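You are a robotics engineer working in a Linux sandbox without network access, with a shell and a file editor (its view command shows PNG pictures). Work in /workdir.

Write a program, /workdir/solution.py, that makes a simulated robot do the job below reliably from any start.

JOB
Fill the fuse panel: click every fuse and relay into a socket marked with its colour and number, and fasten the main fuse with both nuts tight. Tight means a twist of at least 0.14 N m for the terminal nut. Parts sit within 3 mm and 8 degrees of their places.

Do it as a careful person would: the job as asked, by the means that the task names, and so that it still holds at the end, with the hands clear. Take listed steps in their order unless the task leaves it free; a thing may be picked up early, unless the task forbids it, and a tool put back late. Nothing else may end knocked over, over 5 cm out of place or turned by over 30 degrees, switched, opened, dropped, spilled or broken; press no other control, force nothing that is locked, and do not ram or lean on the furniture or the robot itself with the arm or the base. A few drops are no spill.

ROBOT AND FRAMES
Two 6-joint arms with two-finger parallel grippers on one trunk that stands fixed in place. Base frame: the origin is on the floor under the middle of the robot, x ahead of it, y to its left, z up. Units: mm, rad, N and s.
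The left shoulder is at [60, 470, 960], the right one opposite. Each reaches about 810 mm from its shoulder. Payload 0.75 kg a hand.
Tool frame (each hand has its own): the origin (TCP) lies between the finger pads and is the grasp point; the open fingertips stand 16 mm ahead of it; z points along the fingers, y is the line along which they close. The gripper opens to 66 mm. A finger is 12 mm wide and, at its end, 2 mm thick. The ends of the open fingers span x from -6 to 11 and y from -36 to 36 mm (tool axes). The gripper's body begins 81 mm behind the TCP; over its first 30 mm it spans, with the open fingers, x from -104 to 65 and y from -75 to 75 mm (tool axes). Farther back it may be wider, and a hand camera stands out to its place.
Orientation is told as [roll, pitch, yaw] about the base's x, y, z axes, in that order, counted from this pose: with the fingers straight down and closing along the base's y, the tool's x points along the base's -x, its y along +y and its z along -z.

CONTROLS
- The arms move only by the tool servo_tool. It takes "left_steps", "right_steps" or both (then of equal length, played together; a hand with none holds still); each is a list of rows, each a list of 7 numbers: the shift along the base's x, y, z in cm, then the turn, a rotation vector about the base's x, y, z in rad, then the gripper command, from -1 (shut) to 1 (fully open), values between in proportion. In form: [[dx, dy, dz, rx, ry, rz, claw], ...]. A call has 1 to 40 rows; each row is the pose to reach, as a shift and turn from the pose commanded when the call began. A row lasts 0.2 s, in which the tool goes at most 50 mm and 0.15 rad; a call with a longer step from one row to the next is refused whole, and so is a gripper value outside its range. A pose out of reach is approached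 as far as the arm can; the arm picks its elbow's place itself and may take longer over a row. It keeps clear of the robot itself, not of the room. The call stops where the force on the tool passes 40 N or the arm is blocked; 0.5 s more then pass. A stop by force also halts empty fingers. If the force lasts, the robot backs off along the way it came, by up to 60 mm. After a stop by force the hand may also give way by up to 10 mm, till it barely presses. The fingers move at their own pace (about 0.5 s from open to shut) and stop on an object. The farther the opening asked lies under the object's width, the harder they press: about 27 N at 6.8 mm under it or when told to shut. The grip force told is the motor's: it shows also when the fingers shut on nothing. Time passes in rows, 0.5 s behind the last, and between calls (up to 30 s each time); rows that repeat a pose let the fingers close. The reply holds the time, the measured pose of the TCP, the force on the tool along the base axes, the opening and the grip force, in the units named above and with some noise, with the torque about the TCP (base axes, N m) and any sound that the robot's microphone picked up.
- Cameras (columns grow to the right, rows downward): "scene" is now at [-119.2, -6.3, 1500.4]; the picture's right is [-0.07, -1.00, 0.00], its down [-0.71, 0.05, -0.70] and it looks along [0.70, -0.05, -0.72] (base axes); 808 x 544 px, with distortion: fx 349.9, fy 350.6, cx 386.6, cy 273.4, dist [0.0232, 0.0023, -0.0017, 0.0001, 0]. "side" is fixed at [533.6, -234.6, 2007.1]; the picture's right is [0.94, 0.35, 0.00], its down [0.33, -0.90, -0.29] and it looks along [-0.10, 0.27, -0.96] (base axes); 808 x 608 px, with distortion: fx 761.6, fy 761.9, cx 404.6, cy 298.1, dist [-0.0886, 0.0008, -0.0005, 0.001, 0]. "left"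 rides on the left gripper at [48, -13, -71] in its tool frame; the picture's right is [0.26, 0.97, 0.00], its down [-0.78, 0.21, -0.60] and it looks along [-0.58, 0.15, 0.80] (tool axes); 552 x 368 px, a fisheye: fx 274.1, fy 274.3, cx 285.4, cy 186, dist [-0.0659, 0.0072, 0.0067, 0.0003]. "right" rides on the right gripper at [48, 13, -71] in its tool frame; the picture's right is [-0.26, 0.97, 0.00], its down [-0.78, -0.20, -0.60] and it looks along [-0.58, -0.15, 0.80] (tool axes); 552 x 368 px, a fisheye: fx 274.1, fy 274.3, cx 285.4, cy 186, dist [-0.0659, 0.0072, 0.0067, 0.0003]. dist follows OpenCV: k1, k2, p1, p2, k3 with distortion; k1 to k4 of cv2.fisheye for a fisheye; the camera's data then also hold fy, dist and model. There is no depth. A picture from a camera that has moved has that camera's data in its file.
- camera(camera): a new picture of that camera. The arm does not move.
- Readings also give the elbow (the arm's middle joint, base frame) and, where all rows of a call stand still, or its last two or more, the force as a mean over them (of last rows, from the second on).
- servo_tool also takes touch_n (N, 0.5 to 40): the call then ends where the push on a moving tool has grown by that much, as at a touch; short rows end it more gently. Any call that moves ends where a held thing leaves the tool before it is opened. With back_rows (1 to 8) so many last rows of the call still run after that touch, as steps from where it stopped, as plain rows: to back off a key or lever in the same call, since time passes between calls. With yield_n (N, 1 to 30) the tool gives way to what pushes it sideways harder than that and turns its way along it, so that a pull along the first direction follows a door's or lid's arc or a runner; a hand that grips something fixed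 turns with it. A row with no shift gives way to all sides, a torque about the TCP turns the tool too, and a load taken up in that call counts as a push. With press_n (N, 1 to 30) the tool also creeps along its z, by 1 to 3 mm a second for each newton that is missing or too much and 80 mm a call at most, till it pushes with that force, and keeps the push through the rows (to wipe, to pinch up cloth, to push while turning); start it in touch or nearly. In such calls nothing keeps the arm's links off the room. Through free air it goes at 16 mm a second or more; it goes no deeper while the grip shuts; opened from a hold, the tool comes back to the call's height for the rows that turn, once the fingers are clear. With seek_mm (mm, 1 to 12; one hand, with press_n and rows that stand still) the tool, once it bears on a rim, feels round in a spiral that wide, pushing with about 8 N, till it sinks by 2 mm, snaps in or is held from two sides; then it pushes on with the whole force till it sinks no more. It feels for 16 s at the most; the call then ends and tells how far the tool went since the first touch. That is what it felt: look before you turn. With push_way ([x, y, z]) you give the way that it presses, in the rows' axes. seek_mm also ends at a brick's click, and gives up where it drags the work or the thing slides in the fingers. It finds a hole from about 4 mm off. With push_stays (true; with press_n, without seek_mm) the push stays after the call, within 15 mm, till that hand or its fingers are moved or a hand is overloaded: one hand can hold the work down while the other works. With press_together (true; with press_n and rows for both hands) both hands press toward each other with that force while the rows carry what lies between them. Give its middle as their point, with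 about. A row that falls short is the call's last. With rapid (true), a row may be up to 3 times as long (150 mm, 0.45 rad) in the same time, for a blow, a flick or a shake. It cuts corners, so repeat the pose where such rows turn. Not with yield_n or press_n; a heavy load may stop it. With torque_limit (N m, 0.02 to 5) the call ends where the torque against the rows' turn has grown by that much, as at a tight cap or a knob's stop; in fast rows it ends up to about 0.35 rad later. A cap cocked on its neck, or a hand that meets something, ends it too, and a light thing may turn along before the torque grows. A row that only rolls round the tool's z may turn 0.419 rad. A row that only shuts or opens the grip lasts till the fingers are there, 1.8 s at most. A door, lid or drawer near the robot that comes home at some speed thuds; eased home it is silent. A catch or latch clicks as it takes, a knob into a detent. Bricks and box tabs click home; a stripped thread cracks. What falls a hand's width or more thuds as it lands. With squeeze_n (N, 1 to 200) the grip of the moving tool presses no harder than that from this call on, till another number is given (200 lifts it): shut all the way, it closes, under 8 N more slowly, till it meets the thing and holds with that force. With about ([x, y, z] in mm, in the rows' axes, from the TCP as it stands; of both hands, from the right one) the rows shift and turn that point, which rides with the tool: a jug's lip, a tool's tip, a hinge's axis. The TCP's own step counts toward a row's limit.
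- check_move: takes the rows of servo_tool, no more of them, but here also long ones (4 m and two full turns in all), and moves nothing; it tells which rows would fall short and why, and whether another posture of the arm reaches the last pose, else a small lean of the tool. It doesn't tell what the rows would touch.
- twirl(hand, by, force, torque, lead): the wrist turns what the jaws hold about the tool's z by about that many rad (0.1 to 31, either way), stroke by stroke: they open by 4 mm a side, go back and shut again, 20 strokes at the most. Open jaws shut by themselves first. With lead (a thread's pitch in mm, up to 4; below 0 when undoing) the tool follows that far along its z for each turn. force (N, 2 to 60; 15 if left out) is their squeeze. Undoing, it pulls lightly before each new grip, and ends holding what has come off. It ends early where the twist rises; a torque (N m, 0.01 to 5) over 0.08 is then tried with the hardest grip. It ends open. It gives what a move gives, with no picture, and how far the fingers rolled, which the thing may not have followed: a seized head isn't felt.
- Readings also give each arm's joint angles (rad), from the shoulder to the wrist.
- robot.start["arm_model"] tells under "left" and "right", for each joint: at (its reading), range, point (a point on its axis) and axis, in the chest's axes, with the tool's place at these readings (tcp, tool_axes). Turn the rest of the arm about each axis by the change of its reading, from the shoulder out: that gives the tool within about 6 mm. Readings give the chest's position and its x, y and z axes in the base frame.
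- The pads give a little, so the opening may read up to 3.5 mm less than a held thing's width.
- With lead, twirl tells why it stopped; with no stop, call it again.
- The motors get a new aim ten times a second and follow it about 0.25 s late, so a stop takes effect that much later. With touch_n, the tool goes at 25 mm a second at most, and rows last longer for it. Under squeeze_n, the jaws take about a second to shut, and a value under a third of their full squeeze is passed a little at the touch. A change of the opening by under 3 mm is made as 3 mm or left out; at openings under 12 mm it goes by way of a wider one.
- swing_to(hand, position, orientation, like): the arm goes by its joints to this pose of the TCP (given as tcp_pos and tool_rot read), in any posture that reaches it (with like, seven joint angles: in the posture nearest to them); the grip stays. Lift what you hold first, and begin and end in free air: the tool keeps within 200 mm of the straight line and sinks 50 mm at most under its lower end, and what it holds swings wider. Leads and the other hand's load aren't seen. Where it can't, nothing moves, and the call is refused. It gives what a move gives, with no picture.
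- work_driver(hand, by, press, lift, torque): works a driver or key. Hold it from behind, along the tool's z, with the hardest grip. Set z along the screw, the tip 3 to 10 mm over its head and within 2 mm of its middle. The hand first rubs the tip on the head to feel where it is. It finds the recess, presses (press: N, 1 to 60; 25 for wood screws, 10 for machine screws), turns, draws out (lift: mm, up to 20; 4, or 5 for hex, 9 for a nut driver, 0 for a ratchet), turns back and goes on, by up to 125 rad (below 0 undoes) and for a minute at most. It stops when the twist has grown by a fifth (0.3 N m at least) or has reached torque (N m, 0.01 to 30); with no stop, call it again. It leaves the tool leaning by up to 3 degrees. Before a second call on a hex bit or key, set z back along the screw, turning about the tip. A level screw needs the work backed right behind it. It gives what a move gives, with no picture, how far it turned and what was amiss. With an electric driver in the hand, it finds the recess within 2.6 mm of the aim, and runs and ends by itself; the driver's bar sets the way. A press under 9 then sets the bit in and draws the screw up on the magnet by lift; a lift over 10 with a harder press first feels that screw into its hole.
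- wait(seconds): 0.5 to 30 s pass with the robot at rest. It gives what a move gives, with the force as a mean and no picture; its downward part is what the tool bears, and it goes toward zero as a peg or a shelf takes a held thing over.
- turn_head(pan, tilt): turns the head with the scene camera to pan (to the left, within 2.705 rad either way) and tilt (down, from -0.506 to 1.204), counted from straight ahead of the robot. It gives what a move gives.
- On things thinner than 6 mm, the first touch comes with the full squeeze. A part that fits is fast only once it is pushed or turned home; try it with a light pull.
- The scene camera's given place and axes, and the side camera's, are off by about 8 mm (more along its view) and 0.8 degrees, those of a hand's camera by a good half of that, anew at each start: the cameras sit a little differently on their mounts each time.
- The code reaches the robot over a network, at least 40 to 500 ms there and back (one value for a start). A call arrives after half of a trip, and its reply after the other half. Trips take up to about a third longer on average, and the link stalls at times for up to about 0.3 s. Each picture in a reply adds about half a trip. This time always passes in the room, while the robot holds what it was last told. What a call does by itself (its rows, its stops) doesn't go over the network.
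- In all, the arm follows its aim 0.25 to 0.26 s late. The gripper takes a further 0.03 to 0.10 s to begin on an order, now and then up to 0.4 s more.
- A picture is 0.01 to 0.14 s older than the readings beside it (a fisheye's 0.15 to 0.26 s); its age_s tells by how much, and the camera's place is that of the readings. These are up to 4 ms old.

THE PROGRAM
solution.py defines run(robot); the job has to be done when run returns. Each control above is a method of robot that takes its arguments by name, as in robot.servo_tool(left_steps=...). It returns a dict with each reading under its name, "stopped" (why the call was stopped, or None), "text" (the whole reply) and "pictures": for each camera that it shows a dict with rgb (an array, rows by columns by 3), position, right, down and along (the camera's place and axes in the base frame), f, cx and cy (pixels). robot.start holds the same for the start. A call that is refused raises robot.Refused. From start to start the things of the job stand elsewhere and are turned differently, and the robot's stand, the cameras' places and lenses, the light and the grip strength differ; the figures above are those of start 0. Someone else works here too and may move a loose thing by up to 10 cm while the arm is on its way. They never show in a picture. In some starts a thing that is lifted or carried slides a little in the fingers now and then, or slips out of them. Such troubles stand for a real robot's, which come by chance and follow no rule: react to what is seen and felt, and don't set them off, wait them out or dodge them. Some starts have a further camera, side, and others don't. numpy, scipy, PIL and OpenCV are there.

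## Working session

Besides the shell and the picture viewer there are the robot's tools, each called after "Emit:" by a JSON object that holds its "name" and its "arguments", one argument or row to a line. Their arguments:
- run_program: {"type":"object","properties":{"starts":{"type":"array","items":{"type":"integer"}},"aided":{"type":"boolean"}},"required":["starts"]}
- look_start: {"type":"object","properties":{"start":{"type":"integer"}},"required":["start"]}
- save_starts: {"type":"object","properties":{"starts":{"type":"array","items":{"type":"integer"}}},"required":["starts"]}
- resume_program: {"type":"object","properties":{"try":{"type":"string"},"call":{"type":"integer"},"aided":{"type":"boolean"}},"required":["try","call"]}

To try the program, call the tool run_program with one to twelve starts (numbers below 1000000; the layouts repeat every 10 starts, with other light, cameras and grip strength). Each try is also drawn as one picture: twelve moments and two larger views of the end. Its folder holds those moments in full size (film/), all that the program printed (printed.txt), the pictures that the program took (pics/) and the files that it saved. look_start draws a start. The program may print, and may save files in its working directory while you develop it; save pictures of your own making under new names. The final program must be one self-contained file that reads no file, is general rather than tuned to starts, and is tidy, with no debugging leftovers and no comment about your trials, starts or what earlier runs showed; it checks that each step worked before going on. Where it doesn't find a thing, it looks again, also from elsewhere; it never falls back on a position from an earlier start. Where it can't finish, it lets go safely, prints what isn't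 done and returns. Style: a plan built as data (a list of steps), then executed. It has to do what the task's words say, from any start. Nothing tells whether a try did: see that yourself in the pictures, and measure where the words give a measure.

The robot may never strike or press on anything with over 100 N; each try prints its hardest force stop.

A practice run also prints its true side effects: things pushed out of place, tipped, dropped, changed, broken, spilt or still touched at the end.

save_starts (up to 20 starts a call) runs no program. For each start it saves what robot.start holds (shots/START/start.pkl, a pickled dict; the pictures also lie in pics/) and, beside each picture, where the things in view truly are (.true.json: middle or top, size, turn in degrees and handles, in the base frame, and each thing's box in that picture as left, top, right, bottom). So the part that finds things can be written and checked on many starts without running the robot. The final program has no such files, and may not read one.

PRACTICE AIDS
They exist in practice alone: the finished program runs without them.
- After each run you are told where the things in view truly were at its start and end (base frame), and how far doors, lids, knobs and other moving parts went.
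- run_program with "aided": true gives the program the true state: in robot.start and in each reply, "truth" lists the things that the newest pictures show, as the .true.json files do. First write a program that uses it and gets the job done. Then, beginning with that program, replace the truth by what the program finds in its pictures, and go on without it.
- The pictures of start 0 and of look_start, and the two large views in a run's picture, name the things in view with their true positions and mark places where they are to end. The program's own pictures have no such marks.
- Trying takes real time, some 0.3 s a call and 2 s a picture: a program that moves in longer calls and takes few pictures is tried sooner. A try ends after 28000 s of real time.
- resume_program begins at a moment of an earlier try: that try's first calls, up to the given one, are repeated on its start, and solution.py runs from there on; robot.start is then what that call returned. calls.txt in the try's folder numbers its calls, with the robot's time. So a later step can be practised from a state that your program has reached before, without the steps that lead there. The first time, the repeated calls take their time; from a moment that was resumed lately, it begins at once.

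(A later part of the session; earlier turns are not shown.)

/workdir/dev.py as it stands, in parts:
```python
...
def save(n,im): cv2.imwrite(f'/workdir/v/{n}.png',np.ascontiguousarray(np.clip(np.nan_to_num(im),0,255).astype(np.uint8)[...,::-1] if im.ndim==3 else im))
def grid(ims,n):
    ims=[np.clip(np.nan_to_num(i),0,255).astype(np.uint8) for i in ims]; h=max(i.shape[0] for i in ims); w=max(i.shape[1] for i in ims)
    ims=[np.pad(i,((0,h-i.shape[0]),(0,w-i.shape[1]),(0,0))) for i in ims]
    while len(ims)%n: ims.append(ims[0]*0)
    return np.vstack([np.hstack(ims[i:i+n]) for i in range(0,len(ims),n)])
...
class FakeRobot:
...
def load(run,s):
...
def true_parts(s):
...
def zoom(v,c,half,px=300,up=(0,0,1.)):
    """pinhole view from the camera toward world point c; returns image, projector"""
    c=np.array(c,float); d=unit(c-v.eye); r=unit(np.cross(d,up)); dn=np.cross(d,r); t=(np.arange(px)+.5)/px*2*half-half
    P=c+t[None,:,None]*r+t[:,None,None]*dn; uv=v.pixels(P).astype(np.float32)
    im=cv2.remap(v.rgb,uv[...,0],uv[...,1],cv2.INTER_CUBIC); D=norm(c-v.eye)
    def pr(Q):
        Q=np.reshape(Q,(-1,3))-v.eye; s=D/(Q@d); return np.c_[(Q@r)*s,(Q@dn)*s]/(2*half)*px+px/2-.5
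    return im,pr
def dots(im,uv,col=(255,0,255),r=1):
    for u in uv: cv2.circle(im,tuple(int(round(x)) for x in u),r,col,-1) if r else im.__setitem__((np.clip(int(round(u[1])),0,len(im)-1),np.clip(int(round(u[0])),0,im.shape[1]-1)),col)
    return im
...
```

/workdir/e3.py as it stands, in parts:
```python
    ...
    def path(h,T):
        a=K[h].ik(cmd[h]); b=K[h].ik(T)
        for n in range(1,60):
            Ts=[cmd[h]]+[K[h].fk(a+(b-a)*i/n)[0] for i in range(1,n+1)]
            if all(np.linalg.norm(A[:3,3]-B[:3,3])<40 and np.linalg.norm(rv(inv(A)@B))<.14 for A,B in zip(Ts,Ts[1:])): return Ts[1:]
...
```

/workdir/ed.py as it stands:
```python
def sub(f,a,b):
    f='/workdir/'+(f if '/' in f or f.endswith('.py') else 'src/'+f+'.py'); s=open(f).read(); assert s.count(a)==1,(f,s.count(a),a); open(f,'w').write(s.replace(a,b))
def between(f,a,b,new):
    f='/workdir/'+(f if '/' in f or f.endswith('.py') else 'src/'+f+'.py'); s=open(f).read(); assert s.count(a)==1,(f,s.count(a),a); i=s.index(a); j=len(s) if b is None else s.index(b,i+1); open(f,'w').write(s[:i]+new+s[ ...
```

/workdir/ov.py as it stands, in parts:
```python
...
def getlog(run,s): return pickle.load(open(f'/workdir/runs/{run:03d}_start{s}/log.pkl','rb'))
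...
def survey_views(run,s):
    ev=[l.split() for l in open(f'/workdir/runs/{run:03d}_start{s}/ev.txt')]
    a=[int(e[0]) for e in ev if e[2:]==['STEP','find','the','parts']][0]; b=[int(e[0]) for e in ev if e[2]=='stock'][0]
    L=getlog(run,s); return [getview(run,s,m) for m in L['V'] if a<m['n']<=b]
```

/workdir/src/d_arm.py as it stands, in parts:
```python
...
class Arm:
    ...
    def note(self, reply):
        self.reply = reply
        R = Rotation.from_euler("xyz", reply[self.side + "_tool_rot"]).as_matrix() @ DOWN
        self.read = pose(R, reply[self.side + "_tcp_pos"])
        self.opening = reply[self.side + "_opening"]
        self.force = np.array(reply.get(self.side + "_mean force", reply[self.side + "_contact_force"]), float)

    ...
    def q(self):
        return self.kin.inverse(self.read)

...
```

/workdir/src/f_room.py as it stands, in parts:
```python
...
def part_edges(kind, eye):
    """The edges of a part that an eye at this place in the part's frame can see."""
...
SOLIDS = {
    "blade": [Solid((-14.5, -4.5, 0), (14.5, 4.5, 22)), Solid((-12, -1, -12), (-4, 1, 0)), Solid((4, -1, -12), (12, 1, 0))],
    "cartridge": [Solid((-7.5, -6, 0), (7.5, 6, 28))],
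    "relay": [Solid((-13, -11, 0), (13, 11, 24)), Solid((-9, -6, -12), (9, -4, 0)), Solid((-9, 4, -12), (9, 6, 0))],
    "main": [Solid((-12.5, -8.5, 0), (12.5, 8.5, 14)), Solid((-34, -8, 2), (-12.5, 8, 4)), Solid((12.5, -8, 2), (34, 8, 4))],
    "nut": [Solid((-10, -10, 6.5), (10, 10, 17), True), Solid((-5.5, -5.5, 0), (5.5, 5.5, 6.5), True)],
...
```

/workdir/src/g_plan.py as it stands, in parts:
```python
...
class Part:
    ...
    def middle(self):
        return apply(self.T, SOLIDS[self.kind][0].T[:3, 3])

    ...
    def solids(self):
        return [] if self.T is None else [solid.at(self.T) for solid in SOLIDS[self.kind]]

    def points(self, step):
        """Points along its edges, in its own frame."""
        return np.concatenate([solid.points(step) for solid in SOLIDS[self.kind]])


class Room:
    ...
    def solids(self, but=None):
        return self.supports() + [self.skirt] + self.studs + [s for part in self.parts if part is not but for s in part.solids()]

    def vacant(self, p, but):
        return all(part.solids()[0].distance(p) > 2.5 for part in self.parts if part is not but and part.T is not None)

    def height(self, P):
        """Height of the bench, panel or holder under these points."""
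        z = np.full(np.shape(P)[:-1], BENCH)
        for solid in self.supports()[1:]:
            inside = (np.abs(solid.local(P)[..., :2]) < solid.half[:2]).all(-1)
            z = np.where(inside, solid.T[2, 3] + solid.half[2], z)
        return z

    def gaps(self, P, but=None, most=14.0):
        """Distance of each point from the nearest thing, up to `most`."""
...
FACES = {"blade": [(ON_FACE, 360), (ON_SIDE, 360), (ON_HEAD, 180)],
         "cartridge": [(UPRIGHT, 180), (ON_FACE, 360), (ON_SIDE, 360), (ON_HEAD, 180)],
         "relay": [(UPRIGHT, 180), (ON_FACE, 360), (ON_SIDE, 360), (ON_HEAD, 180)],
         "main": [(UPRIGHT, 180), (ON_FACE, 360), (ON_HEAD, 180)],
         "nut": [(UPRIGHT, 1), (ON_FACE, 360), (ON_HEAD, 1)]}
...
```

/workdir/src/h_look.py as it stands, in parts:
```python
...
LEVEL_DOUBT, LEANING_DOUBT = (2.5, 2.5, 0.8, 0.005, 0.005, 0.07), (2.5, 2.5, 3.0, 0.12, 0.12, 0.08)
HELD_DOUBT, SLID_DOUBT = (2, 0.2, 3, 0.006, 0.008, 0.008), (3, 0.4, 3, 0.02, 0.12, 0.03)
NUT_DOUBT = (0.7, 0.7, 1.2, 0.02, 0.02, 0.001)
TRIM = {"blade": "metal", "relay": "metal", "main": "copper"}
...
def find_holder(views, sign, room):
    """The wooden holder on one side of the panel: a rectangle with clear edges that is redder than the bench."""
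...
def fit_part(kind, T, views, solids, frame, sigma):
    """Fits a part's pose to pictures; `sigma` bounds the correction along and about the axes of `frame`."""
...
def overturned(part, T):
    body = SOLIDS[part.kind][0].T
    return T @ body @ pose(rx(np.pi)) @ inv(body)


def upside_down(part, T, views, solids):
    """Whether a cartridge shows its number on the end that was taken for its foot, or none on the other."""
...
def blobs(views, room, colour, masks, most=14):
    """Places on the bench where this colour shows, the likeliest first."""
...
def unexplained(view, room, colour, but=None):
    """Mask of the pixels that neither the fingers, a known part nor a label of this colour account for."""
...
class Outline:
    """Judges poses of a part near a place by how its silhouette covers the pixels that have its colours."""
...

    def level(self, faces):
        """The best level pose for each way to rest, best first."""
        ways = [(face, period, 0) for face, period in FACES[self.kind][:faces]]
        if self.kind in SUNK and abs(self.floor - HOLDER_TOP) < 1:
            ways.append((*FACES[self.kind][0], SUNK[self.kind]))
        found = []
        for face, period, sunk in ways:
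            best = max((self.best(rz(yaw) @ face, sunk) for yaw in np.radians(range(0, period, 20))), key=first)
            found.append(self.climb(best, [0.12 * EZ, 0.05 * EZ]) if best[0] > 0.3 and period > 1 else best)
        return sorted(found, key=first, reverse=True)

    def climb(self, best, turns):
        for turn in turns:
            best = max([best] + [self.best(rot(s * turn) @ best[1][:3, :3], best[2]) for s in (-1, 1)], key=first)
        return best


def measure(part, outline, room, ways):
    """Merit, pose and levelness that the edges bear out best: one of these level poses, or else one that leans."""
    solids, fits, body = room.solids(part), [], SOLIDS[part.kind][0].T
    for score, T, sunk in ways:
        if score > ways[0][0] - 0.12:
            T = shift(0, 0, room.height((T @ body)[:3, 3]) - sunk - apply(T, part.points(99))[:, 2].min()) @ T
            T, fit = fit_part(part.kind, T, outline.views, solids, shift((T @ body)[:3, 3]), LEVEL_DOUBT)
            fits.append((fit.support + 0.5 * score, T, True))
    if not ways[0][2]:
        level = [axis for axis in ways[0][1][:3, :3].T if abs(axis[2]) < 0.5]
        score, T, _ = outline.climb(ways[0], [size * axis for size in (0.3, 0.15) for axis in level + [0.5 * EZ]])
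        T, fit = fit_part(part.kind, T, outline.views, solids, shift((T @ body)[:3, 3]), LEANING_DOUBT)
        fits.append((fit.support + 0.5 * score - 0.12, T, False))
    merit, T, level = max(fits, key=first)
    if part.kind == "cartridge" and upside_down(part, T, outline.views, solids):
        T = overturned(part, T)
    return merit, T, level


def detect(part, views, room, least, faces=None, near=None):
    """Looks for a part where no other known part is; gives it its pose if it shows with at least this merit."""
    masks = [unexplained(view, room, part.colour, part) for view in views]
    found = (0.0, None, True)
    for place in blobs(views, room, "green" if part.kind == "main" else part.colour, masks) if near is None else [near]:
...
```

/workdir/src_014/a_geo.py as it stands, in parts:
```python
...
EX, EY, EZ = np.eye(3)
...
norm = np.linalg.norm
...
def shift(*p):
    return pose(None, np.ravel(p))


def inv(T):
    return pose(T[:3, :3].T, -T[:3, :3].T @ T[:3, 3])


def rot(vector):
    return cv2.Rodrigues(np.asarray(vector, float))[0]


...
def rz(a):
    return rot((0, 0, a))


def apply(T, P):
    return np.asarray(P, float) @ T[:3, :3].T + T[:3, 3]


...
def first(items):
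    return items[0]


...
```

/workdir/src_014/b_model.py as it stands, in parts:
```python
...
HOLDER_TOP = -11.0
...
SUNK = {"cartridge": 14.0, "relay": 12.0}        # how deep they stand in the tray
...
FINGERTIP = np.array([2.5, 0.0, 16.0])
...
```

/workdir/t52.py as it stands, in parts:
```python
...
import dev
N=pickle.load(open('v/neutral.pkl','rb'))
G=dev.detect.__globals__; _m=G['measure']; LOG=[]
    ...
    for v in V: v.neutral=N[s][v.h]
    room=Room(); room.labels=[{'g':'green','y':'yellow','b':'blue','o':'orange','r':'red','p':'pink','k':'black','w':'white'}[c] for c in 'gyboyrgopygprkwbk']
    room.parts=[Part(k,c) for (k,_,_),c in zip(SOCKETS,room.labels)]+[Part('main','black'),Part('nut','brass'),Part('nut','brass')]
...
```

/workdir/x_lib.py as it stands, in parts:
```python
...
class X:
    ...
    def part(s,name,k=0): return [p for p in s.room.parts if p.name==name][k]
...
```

```bash
cd /workdir; cat > /tmp/q.py <<'EOF'
import sys; sys.path.insert(0,'/workdir')
from ov import *
for s,a,b in((26,1100,1260),(29,1276,1450)):
    L=getlog(14,s); A=Arm(FakeRobot(s%10),'left'); byn={c['n']:c for c in L['log']}
    for m in [m for m in L['V'] if a<m['n']<b][::2]:
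        n=m['n']; c=byn[n-1]; A.note(c['r']); tip0=apply(A.read,FINGERTIP); F0=A.force; A.note(byn[n+1]['r']); tip1=apply(A.read,FINGERTIP); op=A.opening; F1=A.force
        try: A.note(byn[n+2]['r']); tip2=apply(A.read,FINGERTIP); A.note(byn[n+3]['r']); tip3=apply(A.read,FINGERTIP)
        except: continue
        print(s,n,m['placed'],m['pf'][:2],m['pf'][2][:3].round(1),'tipW',apply(m['tool'],FINGERTIP).round(1),'read',tip0.round(1),'grip',(tip1-tip0).round(1),op,F0.round(),F1.round(),'end',(tip2-tip0).round(1),'open',(tip3-tip2).round(1),A.force.round())
EOF
python /tmp/q.py; cat v/a.txt v/b.txt
```

```text
26 1102 True (138, 138) [-0.3 -0.3 -0.4] tipW [  5.6 -96.7  21.6] read [ 372.4  501.  1002.4] grip [0. 0. 0.] 65.8 [-0.  0. -0.] [-0. -0.  0.] end [ 0.   0.  -0.1] open [0. 0. 0.] [-1.  0.  0.]
26 1109 False (50, 50) [-1.  -0.4  0. ] tipW [   3.9 -101.4   20.7] read [482.9  30.3 848.2] grip [ 2.2  1.7 -0.5] 18.6 [ 1. -0.  4.] [-1.  0.  3.] end [0.6 1.6 0.1] open [-0.5  0.4 -0.1] [-8.  6. -0.]
26 1121 False (50, 50) [-1.1 -0.3 -0. ] tipW [  5.6 -99.2  24.5] read [484.8  32.7 852. ] grip [-0.2  0.  -0.4] 18.6 [ 0. -2.  2.] [-2.  1.  3.] end [-1.  -0.   0.2] open [-1.4  0.6 -0.8] [-14.  10.  -0.]
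26 1139 False (50, 50) [-0.3 -1.2 -0.1] tipW [  4.8 -99.2  18.3] read [484.3  32.7 846.3] grip [-0.2 -0.3  0.1] 18.4 [10. -9. -1.] [ 10. -10.  -0.] end [-1.7  0.1  0.6] open [-0.9  0.8  0.4] [-9.  6. -1.]
26 1157 False (48, 48) [-0.3 -1.5 -0.1] tipW [  4.6 -98.1  16.6] read [484.1  33.7 844.6] grip [ 0.3 -1.7  0.2] 18.4 [11. -8. -2.] [ 11. -10.  -1.] end [-2.2 -1.8  1. ] open [-0.4  0.8  3.6] [-13.   9.  -1.]
26 1175 False (22, 52) [-0.2  0.3  1.2] tipW [  5.2 -98.   16.9] read [484.5  34.  844.4] grip [-2.4 -1.9  0.2] 18.7 [ 9. -7. -4.] [ 9. -8. -1.] end [-4.9 -2.5  0.5] open [2.8 1.8 3.5] [-13.   9.  -1.]
26 1193 False (21, 48) [ 0.  -0.5  0.8] tipW [  5.4 -99.1  15.6] read [484.7  32.8 843.1] grip [-2.4 -1.4  0.1] 18.4 [10. -8. -2.] [ 6. -6. -1.] end [-5.7 -1.5  0.7] open [2.8 2.2 3.4] [-8.  5. -0.]
26 1211 False (24, 48) [0.4 0.4 1.8] tipW [  5.2 -97.8  14.3] read [484.5  34.2 841.6] grip [-2.  -3.3  0.9] 18.9 [ 9. -8. -2.] [10. -9. -1.] end [-5.8 -3.2  1.4] open [2.9 2.3 0.3] [-10.   7.  -0.]
26 1237 False (22, 48) [0.3 0.9 1.2] tipW [  5.5 -98.5  13.6] read [484.6  33.1 841.2] grip [-2.1 -2.2  0.8] 18.9 [ 9. -9. -2.] [ 9. -8. -2.] end [-6.  -2.5  1.3] open [ 0.3  0.3 -0.2] [ 4. -3.  0.]
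29 1290 False (46, 46) [ 0.  -0.1 -0.5] tipW [   6.8 -100.5   19.1] read [485.2  29.3 852.7] grip [ 0.1  0.4 -0.1] 18.5 [ 11. -10.  -2.] [ 12. -11.  -0.] end [-3.9 -2.2  3.5] open [ 1.4 -1.2  3.8] [-16.  12.  -1.]
29 1308 False (47, 47) [ 0.5 -0.1 -0.8] tipW [   6.2 -100.8   19.1] read [484.3  28.8 853. ] grip [ 0.4  0.6 -0. ] 18.6 [ 12. -11.  -2.] [10. -9. -1.] end [-3.8 -1.9  3.5] open [ 1.9 -1.3  3.3] [-16.  12.  -1.]
29 1326 False (44, 44) [ 0.7 -0.2 -0.8] tipW [   6.3 -100.5   17.1] read [484.1  28.9 850.9] grip [0.3 0.5 0.1] 18.8 [10. -9. -3.] [ 9. -8. -1.] end [-3.1 -1.9  3.7] open [ 0.9 -1.5  3.8] [-16.  12.  -1.]
29 1344 False (47, 47) [ 0.3 -0.4 -0.9] tipW [   5.9 -101.3   17.8] read [484.2  28.6 851.3] grip [0.7 0.5 0.1] 18.6 [ 11. -12.  -2.] [ 11. -10.  -1.] end [-3.7 -2.   3.6] open [ 1.6 -1.   0.3] [-12.   9.  -1.]
29 1362 False (44, 44) [ 0.7 -0.5 -0.9] tipW [   6.2 -100.6   16. ] read [484.3  29.1 849.7] grip [0.3 0.1 0.5] 18.8 [ 5. -4. -3.] [ 8. -8. -1.] end [-4.1 -2.4  4.1] open [ 2.4 -1.1  3.7] [-16.  12.  -1.]
29 1380 False (45, 45) [ 0.7 -0.5 -0.7] tipW [   5.5 -101.3   15.9] read [483.5  28.2 849.6] grip [1.  1.  0.1] 18.6 [ 11. -10.  -1.] [10. -9. -1.] end [-3.1 -1.5  3.5] open [ 1.8 -1.2  2.5] [-14.  11.  -1.]
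29 1398 False (44, 44) [ 0.7 -0.6 -0.9] tipW [   6.2 -101.6   15.5] read [484.4  28.2 849.3] grip [ 0.7  0.7 -0. ] 18.8 [ 12. -11.  -2.] [ 11. -10.  -0.] end [-4.2 -2.   3.4] open [2.3 0.1 3.3] [-16.  12.  -1.]
29 1416 False (44, 44) [ 1.  -0.6 -1. ] tipW [   6.3 -101.    14.7] read [484.4  28.7 848.4] grip [0.1 0.2 0.2] 18.8 [10. -9. -2.] [ 9. -8. -1.] end [-4.8 -2.6  3.5] open [1.4 0.5 0.6] [-12.   8.  -1.]
29 1434 False (44, 44) [ 1.7 -0.5 -1.3] tipW [   6.1 -100.4   14.2] read [484.3  29.2 847.9] grip [0.  0.2 0.1] 18.6 [10. -9. -2.] [ 9. -9. -1.] end [-5.1 -2.6  3.6] open [ 4.4 -2.2  1. ] [-1.  0.  1.]
20 29 83s 248 MB [[5.0, 215.0], [6.0, -219.0]] greb1.27 yelb1.35!13 blub1.26 orab1.23 yelb1.12 redb1.36 greb1.20 orab1.29 pinc1.27 yelc1.00 grec1.08 pinc1.03 redc1.08 blar1.01 blur1.16 blar1.00 blam1.06 bran1.09 bran1.02 whir*0.96 MISSING [] phantoms [(np.float64(0.59), 'whir', -9, -3), (np.float64(0.52), 'blar', -19, -155), (np.float64(0.52), 'blar', -19, -155), (np.float64(0.51), 'whir', -29, -326)]
24 32 140s 301 MB [[-2.0, 210.0], [10.0, -224.0]] greb1.29 yelb1.21 blub1.19 orab1.05 yelb1.21 redb1.30 greb1.23 pinc1.25 yelc1.09 grec1.04 pinc1.08 redc1.08 blar1.04 whir1.28 blur1.11 bran1.12 bran1.02 orab*1.00 blar*0.99 blam*0.95 MISSING [] phantoms [(np.float64(0.67), 'orab', 92, 167), (np.float64(0.63), 'blar', 195, 67), (np.float64(0.62), 'blar', -60, -162), (np.float64(0.59), 'blar', 87, 161)]
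25 29 219s 301 MB [[4.0, 216.0], [-5.0, -218.0]] greb1.21 blub1.21 orab1.07 pinc1.17 yelc1.04 redc1.12 whir1.23 blur1.06 bran1.13 bran1.06 yelb*0.99 yelb*0.97 redb*0.78 greb*0.98 orab*0.94L grec*0.87 pinc*0.83 blar*0.98 blar*0.88 MISSING ['black main'] phantoms [(np.float64(0.63), 'blar', 4, -136), (np.float64(0.63), 'blar', 4, -136), (np.float64(0.61), 'blub', -86, -179), (np.float64(0.61), 'blar', -124, 108)]
26 30 95s 304 MB [[4.0, 215.0], [56.0, -228.0]] greb1.24 yelb1.26 blub1.30 orab1.31 yelb1.13 redb1.35 greb1.28 orab1.27 pinc1.29 yelc1.22 redc1.16 blar1.06 whir1.20 blur1.22 blam1.17 bran1.15 bran1.07 grec*0.96 pinc*0.97 blar*0.91 MISSING [] phantoms [(np.float64(1.06), 'blar', -24, -191), (np.float64(1.05), 'blar', -24, -191), (np.float64(0.77), 'blar', -114, 56), (np.float64(0.67), 'blar', 10, -176)]
27 29 107s 249 MB [[4.0, 216.0], [83.0, -220.0]] greb1.10 yelb1.17 blub1.21 orab1.21 yelb1.08 redb1.07 greb1.20 pinc1.30 yelc1.16 grec1.07 pinc1.05 redc1.14 blar1.01 whir1.12 blur1.24 bran1.05 blar*0.87 bran*0.99 MISSING ['orange blade', 'black main'] phantoms [(np.float64(0.87), 'yelb', 185, -247), (np.float64(0.77), 'blar', -73, 115), (np.float64(0.77), 'blar', -74, 113), (np.float64(0.75), 'orab', 61, -214)]
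28 29 50s 278 MB [[5.0, 215.0], [31.0, -207.0]] greb1.35 yelb1.23 blub1.29 orab1.18 yelb1.20 redb1.19 greb1.28 orab1.20 pinc1.32 grec1.10 pinc1.01 redc1.14 blar1.13 whir1.23 blur1.19 blar1.07 blam1.04 bran1.11 bran1.14 yelc*0.92 MISSING [] phantoms [(np.float64(0.7), 'blar', -49, -161), (np.float64(0.46), 'blar', 197, 273), (np.float64(0.4), 'blar', 47, 166), (np.float64(0.4), 'blar', 8, -132)]
29 28 129s 288 MB [[4.0, 216.0], [40.0, -231.0]] greb1.14 yelb1.13 blub1.12 orab1.23 yelb1.18 redb1.13 greb1.23 orab1.22!11 pinc1.23 yelc1.26 redc1.04 whir1.26 blur1.10 blam1.13 bran1.08 bran1.07 grec*0.94 pinc*0.98 blar*0.98 blar*0.88 MISSING [] phantoms [(np.float64(0.93), 'blar', -39, -190), (np.float64(0.59), 'blub', -41, -190), (np.float64(0.56), 'blar', 33, 218), (np.float64(0.56), 'blar', 33, 218)]
2 30 64s 307 MB [[5.0, 215.0], [-0.0, -224.0]] greb1.15 yelb1.29 blub1.17 orab1.25 yelb1.17 redb1.27 greb1.13 orab1.15 pinc1.18 yelc1.14 grec1.02 pinc1.06 redc1.17 blar1.03 whir1.27 blur1.12 blar1.01 bran1.23 bran1.06 blam*0.93 MISSING [] phantoms [(np.float64(0.43), 'blar', 18, -166), (np.float64(0.43), 'blar', 18, -166)]
4 30 135s 307 MB [[-2.0, 210.0], [10.0, -224.0]] greb1.31 yelb1.18 blub1.21 orab1.08 yelb1.15 redb1.21 greb1.19 pinc1.25 yelc1.02 grec1.10 redc1.07 blar1.11 whir1.05 blur1.09 bran1.11 bran1.09 orab*0.99 pinc*0.98 blar*1.00 blam*0.96 MISSING [] phantoms [(np.float64(0.78), 'blar', -64, -162), (np.float64(0.78), 'blar', -64, -162), (np.float64(0.64), 'orab', 32, -276), (np.float64(0.58), 'blar', 84, 161)]
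```

```bash
cd /workdir; python - <<'EOF'
from ed import *
sub('h_look','''            fits.append((fit.support + 0.5 * score, T, True))''','''            fits.append((fit.good / (fit.seen + 8) + 0.5 * score, T, True))''')
sub('h_look','''fits.append((fit.support + 0.5 * score - 0.12, T, False))''','''fits.append((fit.good / (fit.seen + 8) + 0.5 * score - 0.12, T, False))''')
EOF
grep -h "main\|orange blade" runs/014_start2[57]/ev.txt | head -12 | cut -c1-200
cat > t53.py <<'EOF'
from ov import *
import warnings,resource; warnings.simplefilter('ignore')
N=pickle.load(open('v/neutral.pkl','rb')); ims=[]
for a in sys.argv[1:]:
    run,s,name=a.split(':'); run,s=int(run),int(s); V=survey_views(run,s)
    for v in V: v.neutral=N[s][v.h]
    room=Room(); room.labels=[{'g':'green','y':'yellow','b':'blue','o':'orange','r':'red','p':'pink','k':'black','w':'white'}[c] for c in 'gyboyrgopygprkwbk']
    room.holders=[h for h in (find_holder(V,sg,room) for sg in(1,-1)) if h]
    TP,_=true_parts(s); q=[q for q in TP if q.name.replace(' ','_')==name]; q=min(q,key=lambda q:q.middle[2] if q.kind!='blade' else q.middle[1]); p=Part(q.kind,q.colour); room.parts=[p]
    masks=[unexplained(v,room,p.colour,p) for v in V]
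    B=blobs(V,room,'green' if p.kind=='main' else p.colour,masks); place=min(B,key=lambda b:norm(b-q.middle)); print(q.middle.round(),place.round(),[i for i,b in enumerate(B) if b is place])
    o=Outline(p.kind,p.colour,place,V,masks,room); ways=o.level(None); print([round(float(w[0]),2) for w in ways]); m,T,l=measure(p,o,room,ways); print(m,l,T[2,:3].round(2))
    for v in (o.views*4)[:4]:
        im,pr=zoom(v,q.middle,50,330,up=-v.T[1,:3]); im=255*(np.clip(im,0,255)/255)**.7; dots(im,pr(apply(T,part_edges(p.kind,apply(inv(T),v.eye))[:,0])),r=1); ims.append(im)
save('o',grid(ims,4))
EOF
python t53.py 14:25:black_main 14:27:black_main 14:27:orange_blade
```

```text
111 248 detect orange blade 1.07 114,307,-26 -0.00,1.00,-0.00
111 248 detect orange blade 0.89 -69,139,-19 0.01,0.92,-0.39
111 248 detect black main 0.84,0.70 134,240,-13 -0.32,0.17,0.93
174 378 pick orange blade left 29 -69,139,-19 lean8l az87 sl91 -> -43,230,-6 lean15h az-90 
177 417 track orange blade 80/98 -1.3,1.4,2.7 -1.9,-2.0,-0.6 panel 96/135 -1.1,1.7,0.8
179 418 track orange blade 69/103 -0.2,-0.2,-1.8 3.1,6.8,-2.9 panel 56/103 1.0,-0.4,0.1
179 418 pick orange blade left 29 -70,140,-18 lean12l az60 sl84 -> -43,230,-6 lean12h az-90 
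181 421 track orange blade 72/102 0.2,0.4,2.1 -3.9,-2.4,0.5 panel 100/133 -0.4,0.7,0.4
183 422 track orange blade 65/104 0.0,1.0,0.1 10.7,2.5,-2.5 panel 65/98 1.1,1.1,-2.0
183 422 pick orange blade left 29 -70,142,-15 lean9l az43 sl82 -> -43,230,-6 lean9h az-90 
185 425 track orange blade 80/106 0.1,-0.4,0.9 -8.0,-1.1,2.2 panel 128/190 -0.8,0.5,-0.2
187 426 track orange blade 79/107 0.1,-0.9,-0.7 -8.8,5.1,-2.6 panel 85/143 0.2,0.5,-0.6
[133. 240. -12.] [139. 252. -22.] [4]
[0.48, 0.47, 0.44]
0.6050913284290866 True [0. 0. 1.]
[132. 182. -12.] [138. 174. -22.] [4]
[0.44, 0.41, 0.39]
0.5888912965671226 False [ 0.34  0.94 -0.08]
[-49. 141. -26.] [-49. 152. -20.] [0]
[0.47, 0.46, 0.44]
0.6223328406003744 True [ 0.  1. -0.]
```

View /workdir/v/o.png

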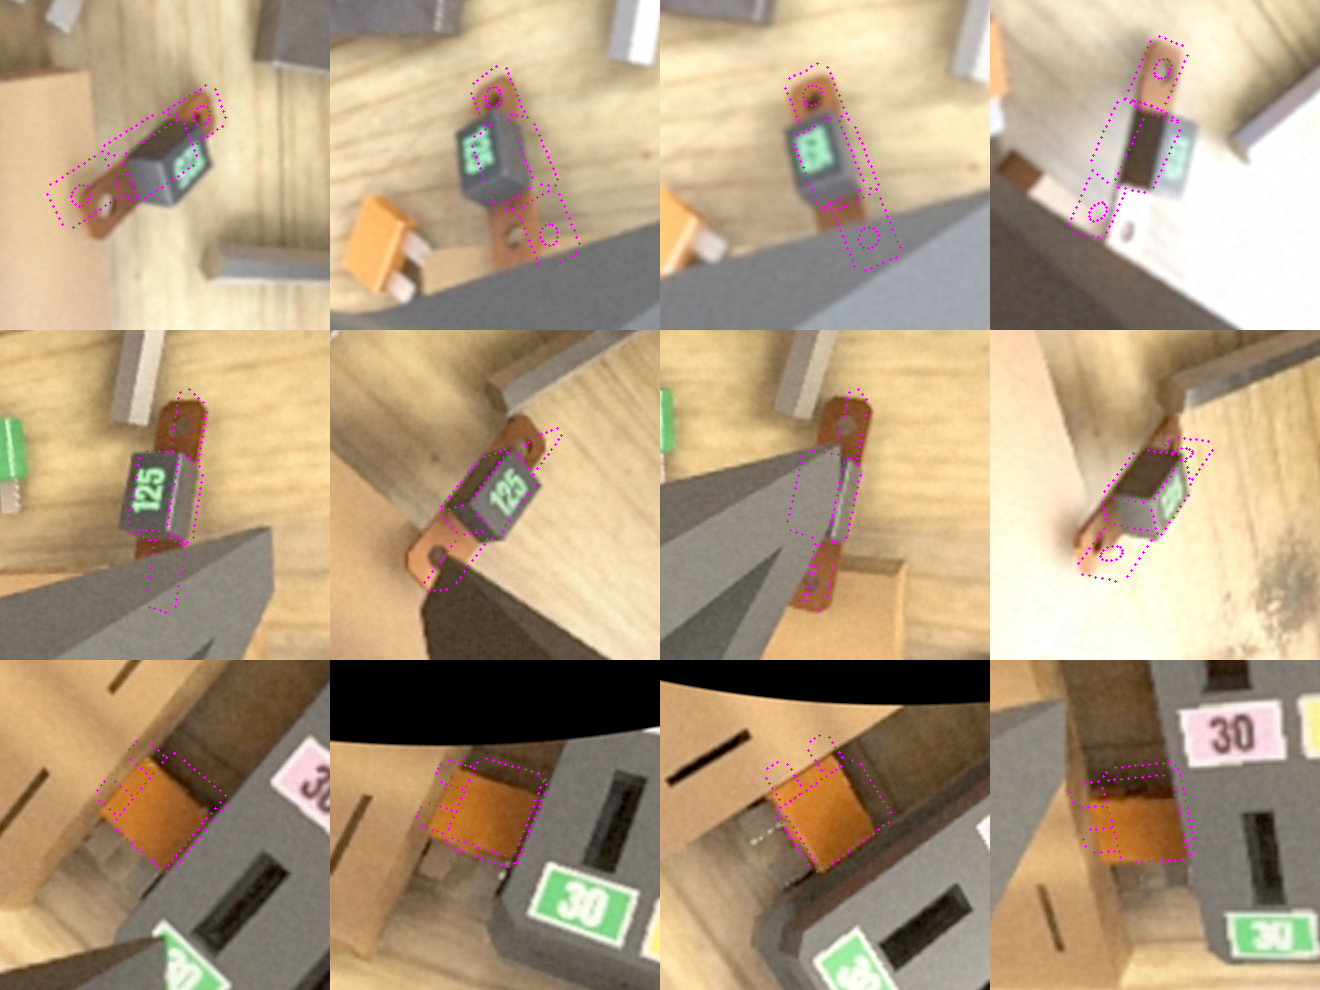

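```bash
cd /workdir; cat > /tmp/p4.py <<'EOF'
import sys; sys.path.insert(0,'/workdir')
from ed import *
between('h_look','    def level(self, faces):',None,'''    def level(self, faces):
        """The best level pose for each way to rest, best first."""
        ways = [(face, period, 0) for face, period in FACES[self.kind][:faces]]
        if self.kind in SUNK and abs(self.floor - HOLDER_TOP) < 1:
            ways.append((*FACES[self.kind][0], SUNK[self.kind]))
        found = []
        for face, period, sunk in ways:
            best = max((self.best(rz(yaw) @ face, sunk) for yaw in np.radians(range(0, period, 20))), key=first)
            found.append(self.climb(best, [0.12 * EZ, 0.05 * EZ]) if best[0] > 0.3 and period > 1 else best)
        return sorted(found, key=first, reverse=True)

    def tipped(self):
        """The best few poses that are tipped out of a way to rest."""
        found = []
        for face, period in FACES[self.kind]:
            tries = [self.best(rz(yaw) @ rot(tip) @ face) for yaw in np.radians(range(0, period, 30))
                     for tip in 0.35 * np.array([EX, -EX, EY, -EY])]
            found += sorted(tries, key=first, reverse=True)[:10 if not found else 3]
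        return [self.climb(way, [0.25 * EZ, 0.12 * EZ]) for way in found]

    def climb(self, best, turns):
        for turn in turns:
            best = max([best] + [self.best(rot(s * turn) @ best[1][:3, :3], best[2]) for s in (-1, 1)], key=first)
        return best


def measure(part, outline, room, way, level):
    """Lays a pose that the silhouette suggests on the edges; returns its merit, the pose and whether it is level."""
    (score, T, sunk), solids, body = way, room.solids(part), SOLIDS[part.kind][0].T
    if level:
        T = shift(0, 0, room.height((T @ body)[:3, 3]) - sunk - apply(T, part.points(99))[:, 2].min()) @ T
    for doubt in [LEVEL_DOUBT] if level else [LEANING_DOUBT] * 2:
        T, fit = fit_part(part.kind, T, outline.views, solids, shift((T @ body)[:3, 3]), doubt)
    middle, gap = (T @ body)[:3, 3], room.gaps(apply(T, part.points(6)), part).min()
    merit = fit.good / (fit.seen + 8) + 0.5 * score - 0.06 * (not level) - 0.03 * max(0, abs(gap + sunk) - 3) * (not sunk)
    merit -= 0.1 * sum(norm(middle - phantom) < 15 for phantom in part.phantoms)
    if part.kind == "cartridge" and upside_down(part, T, outline.views, solids):
        T = overturned(part, T)
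    return merit * room.vacant(middle, part), T, level


def detect(part, views, room, least, thorough=True, near=None):
    """Looks for a part where no other known part is; gives it its pose if it shows with at least this merit."""
    masks, found = [unexplained(view, room, part.colour, part) for view in views], [(0.0, None, True, None)]
    for place in blobs(views, room, "green" if part.kind == "main" else part.colour, masks) if near is None else [near]:
        outline = Outline(part.kind, part.colour, place, views, masks, room)
        ways = outline.level(None if thorough else 1) if outline.views else []
        fits = [measure(part, outline, room, way, True) for way in ways if way[0] > max(0.35, ways[0][0] - 0.12)]
        found += [(*max(fits, key=first), outline)] if fits else []
        if found[-1][0] > SURE + 0.15:
            break
    found.sort(key=first, reverse=True)
    best = found[0][:3]
    for merit, _, _, outline in found[:3]:
        if thorough and best[0] < SURE and merit > 0.45:
            best = max([best] + [measure(part, outline, room, way, False) for way in outline.tipped()], key=first)
    if best[0] > least:
        _, part.T, part.level = best
    return best[0] > least
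''')
sub('h_look','NUT_DOUBT =','SURE, LIKELY = 0.92, 0.75                   # merits of a pose\nNUT_DOUBT =')
s=open('/workdir/t53.py').read()
s=s.replace("m,T,l=measure(p,o,room,ways); print(m,l,T[2,:3].round(2))","t=time.time(); F=[measure(p,o,room,w,True) for w in ways]+[measure(p,o,room,w,False) for w in o.tipped()]; m,T,l=max(F,key=first); print(np.round([f[0] for f in F],2),l,T[2,:3].round(2),time.time()-t)")
open('/workdir/t53.py','w').write(s)
EOF
python /tmp/p4.py; python t53.py 14:25:black_main 14:27:black_main 14:27:orange_blade 14:25:orange_blade
```

```text
[133. 240. -12.] [139. 252. -22.] [4]
[0.48, 0.47, 0.44]
[0.37 0.57 0.38 0.85 0.86 0.81 0.82 0.82 0.81 0.81 0.8  0.44 0.79 0.73 0.66 0.68 0.64 0.52 0.46] False [-0.32  0.13  0.94] 14.503374576568604
[132. 182. -12.] [138. 174. -22.] [4]
[0.44, 0.41, 0.39]
[0.42 0.52 0.39 0.8  0.79 0.78 0.79 0.74 0.76 0.79 0.65 0.76 0.29 0.64 0.67 0.58 0.51 0.53 0.58] False [-0.36 -0.05  0.93] 12.373783349990845
[-49. 141. -26.] [-49. 152. -20.] [0]
[0.47, 0.46, 0.44]
[0.36 0.56 0.49 0.89 0.55 0.72 0.48 0.72 0.51 0.45 0.39 0.84 0.48 0.34 0.25 0.39 0.66 0.47 0.51] False [0.04 1.   0.01] 10.789551258087158
[-71. 138. -22.] [-74. 140. -22.] [1]
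[0.6, 0.52, 0.43]
[0.69 0.52 0.45 0.86 0.7  0.86 0.83 0.92 0.83 0.82 0.81 0.84 0.9  0.19 0.37 0.41 0.43 0.58 0.81] False [0.01 0.9  0.44] 10.130024433135986
```

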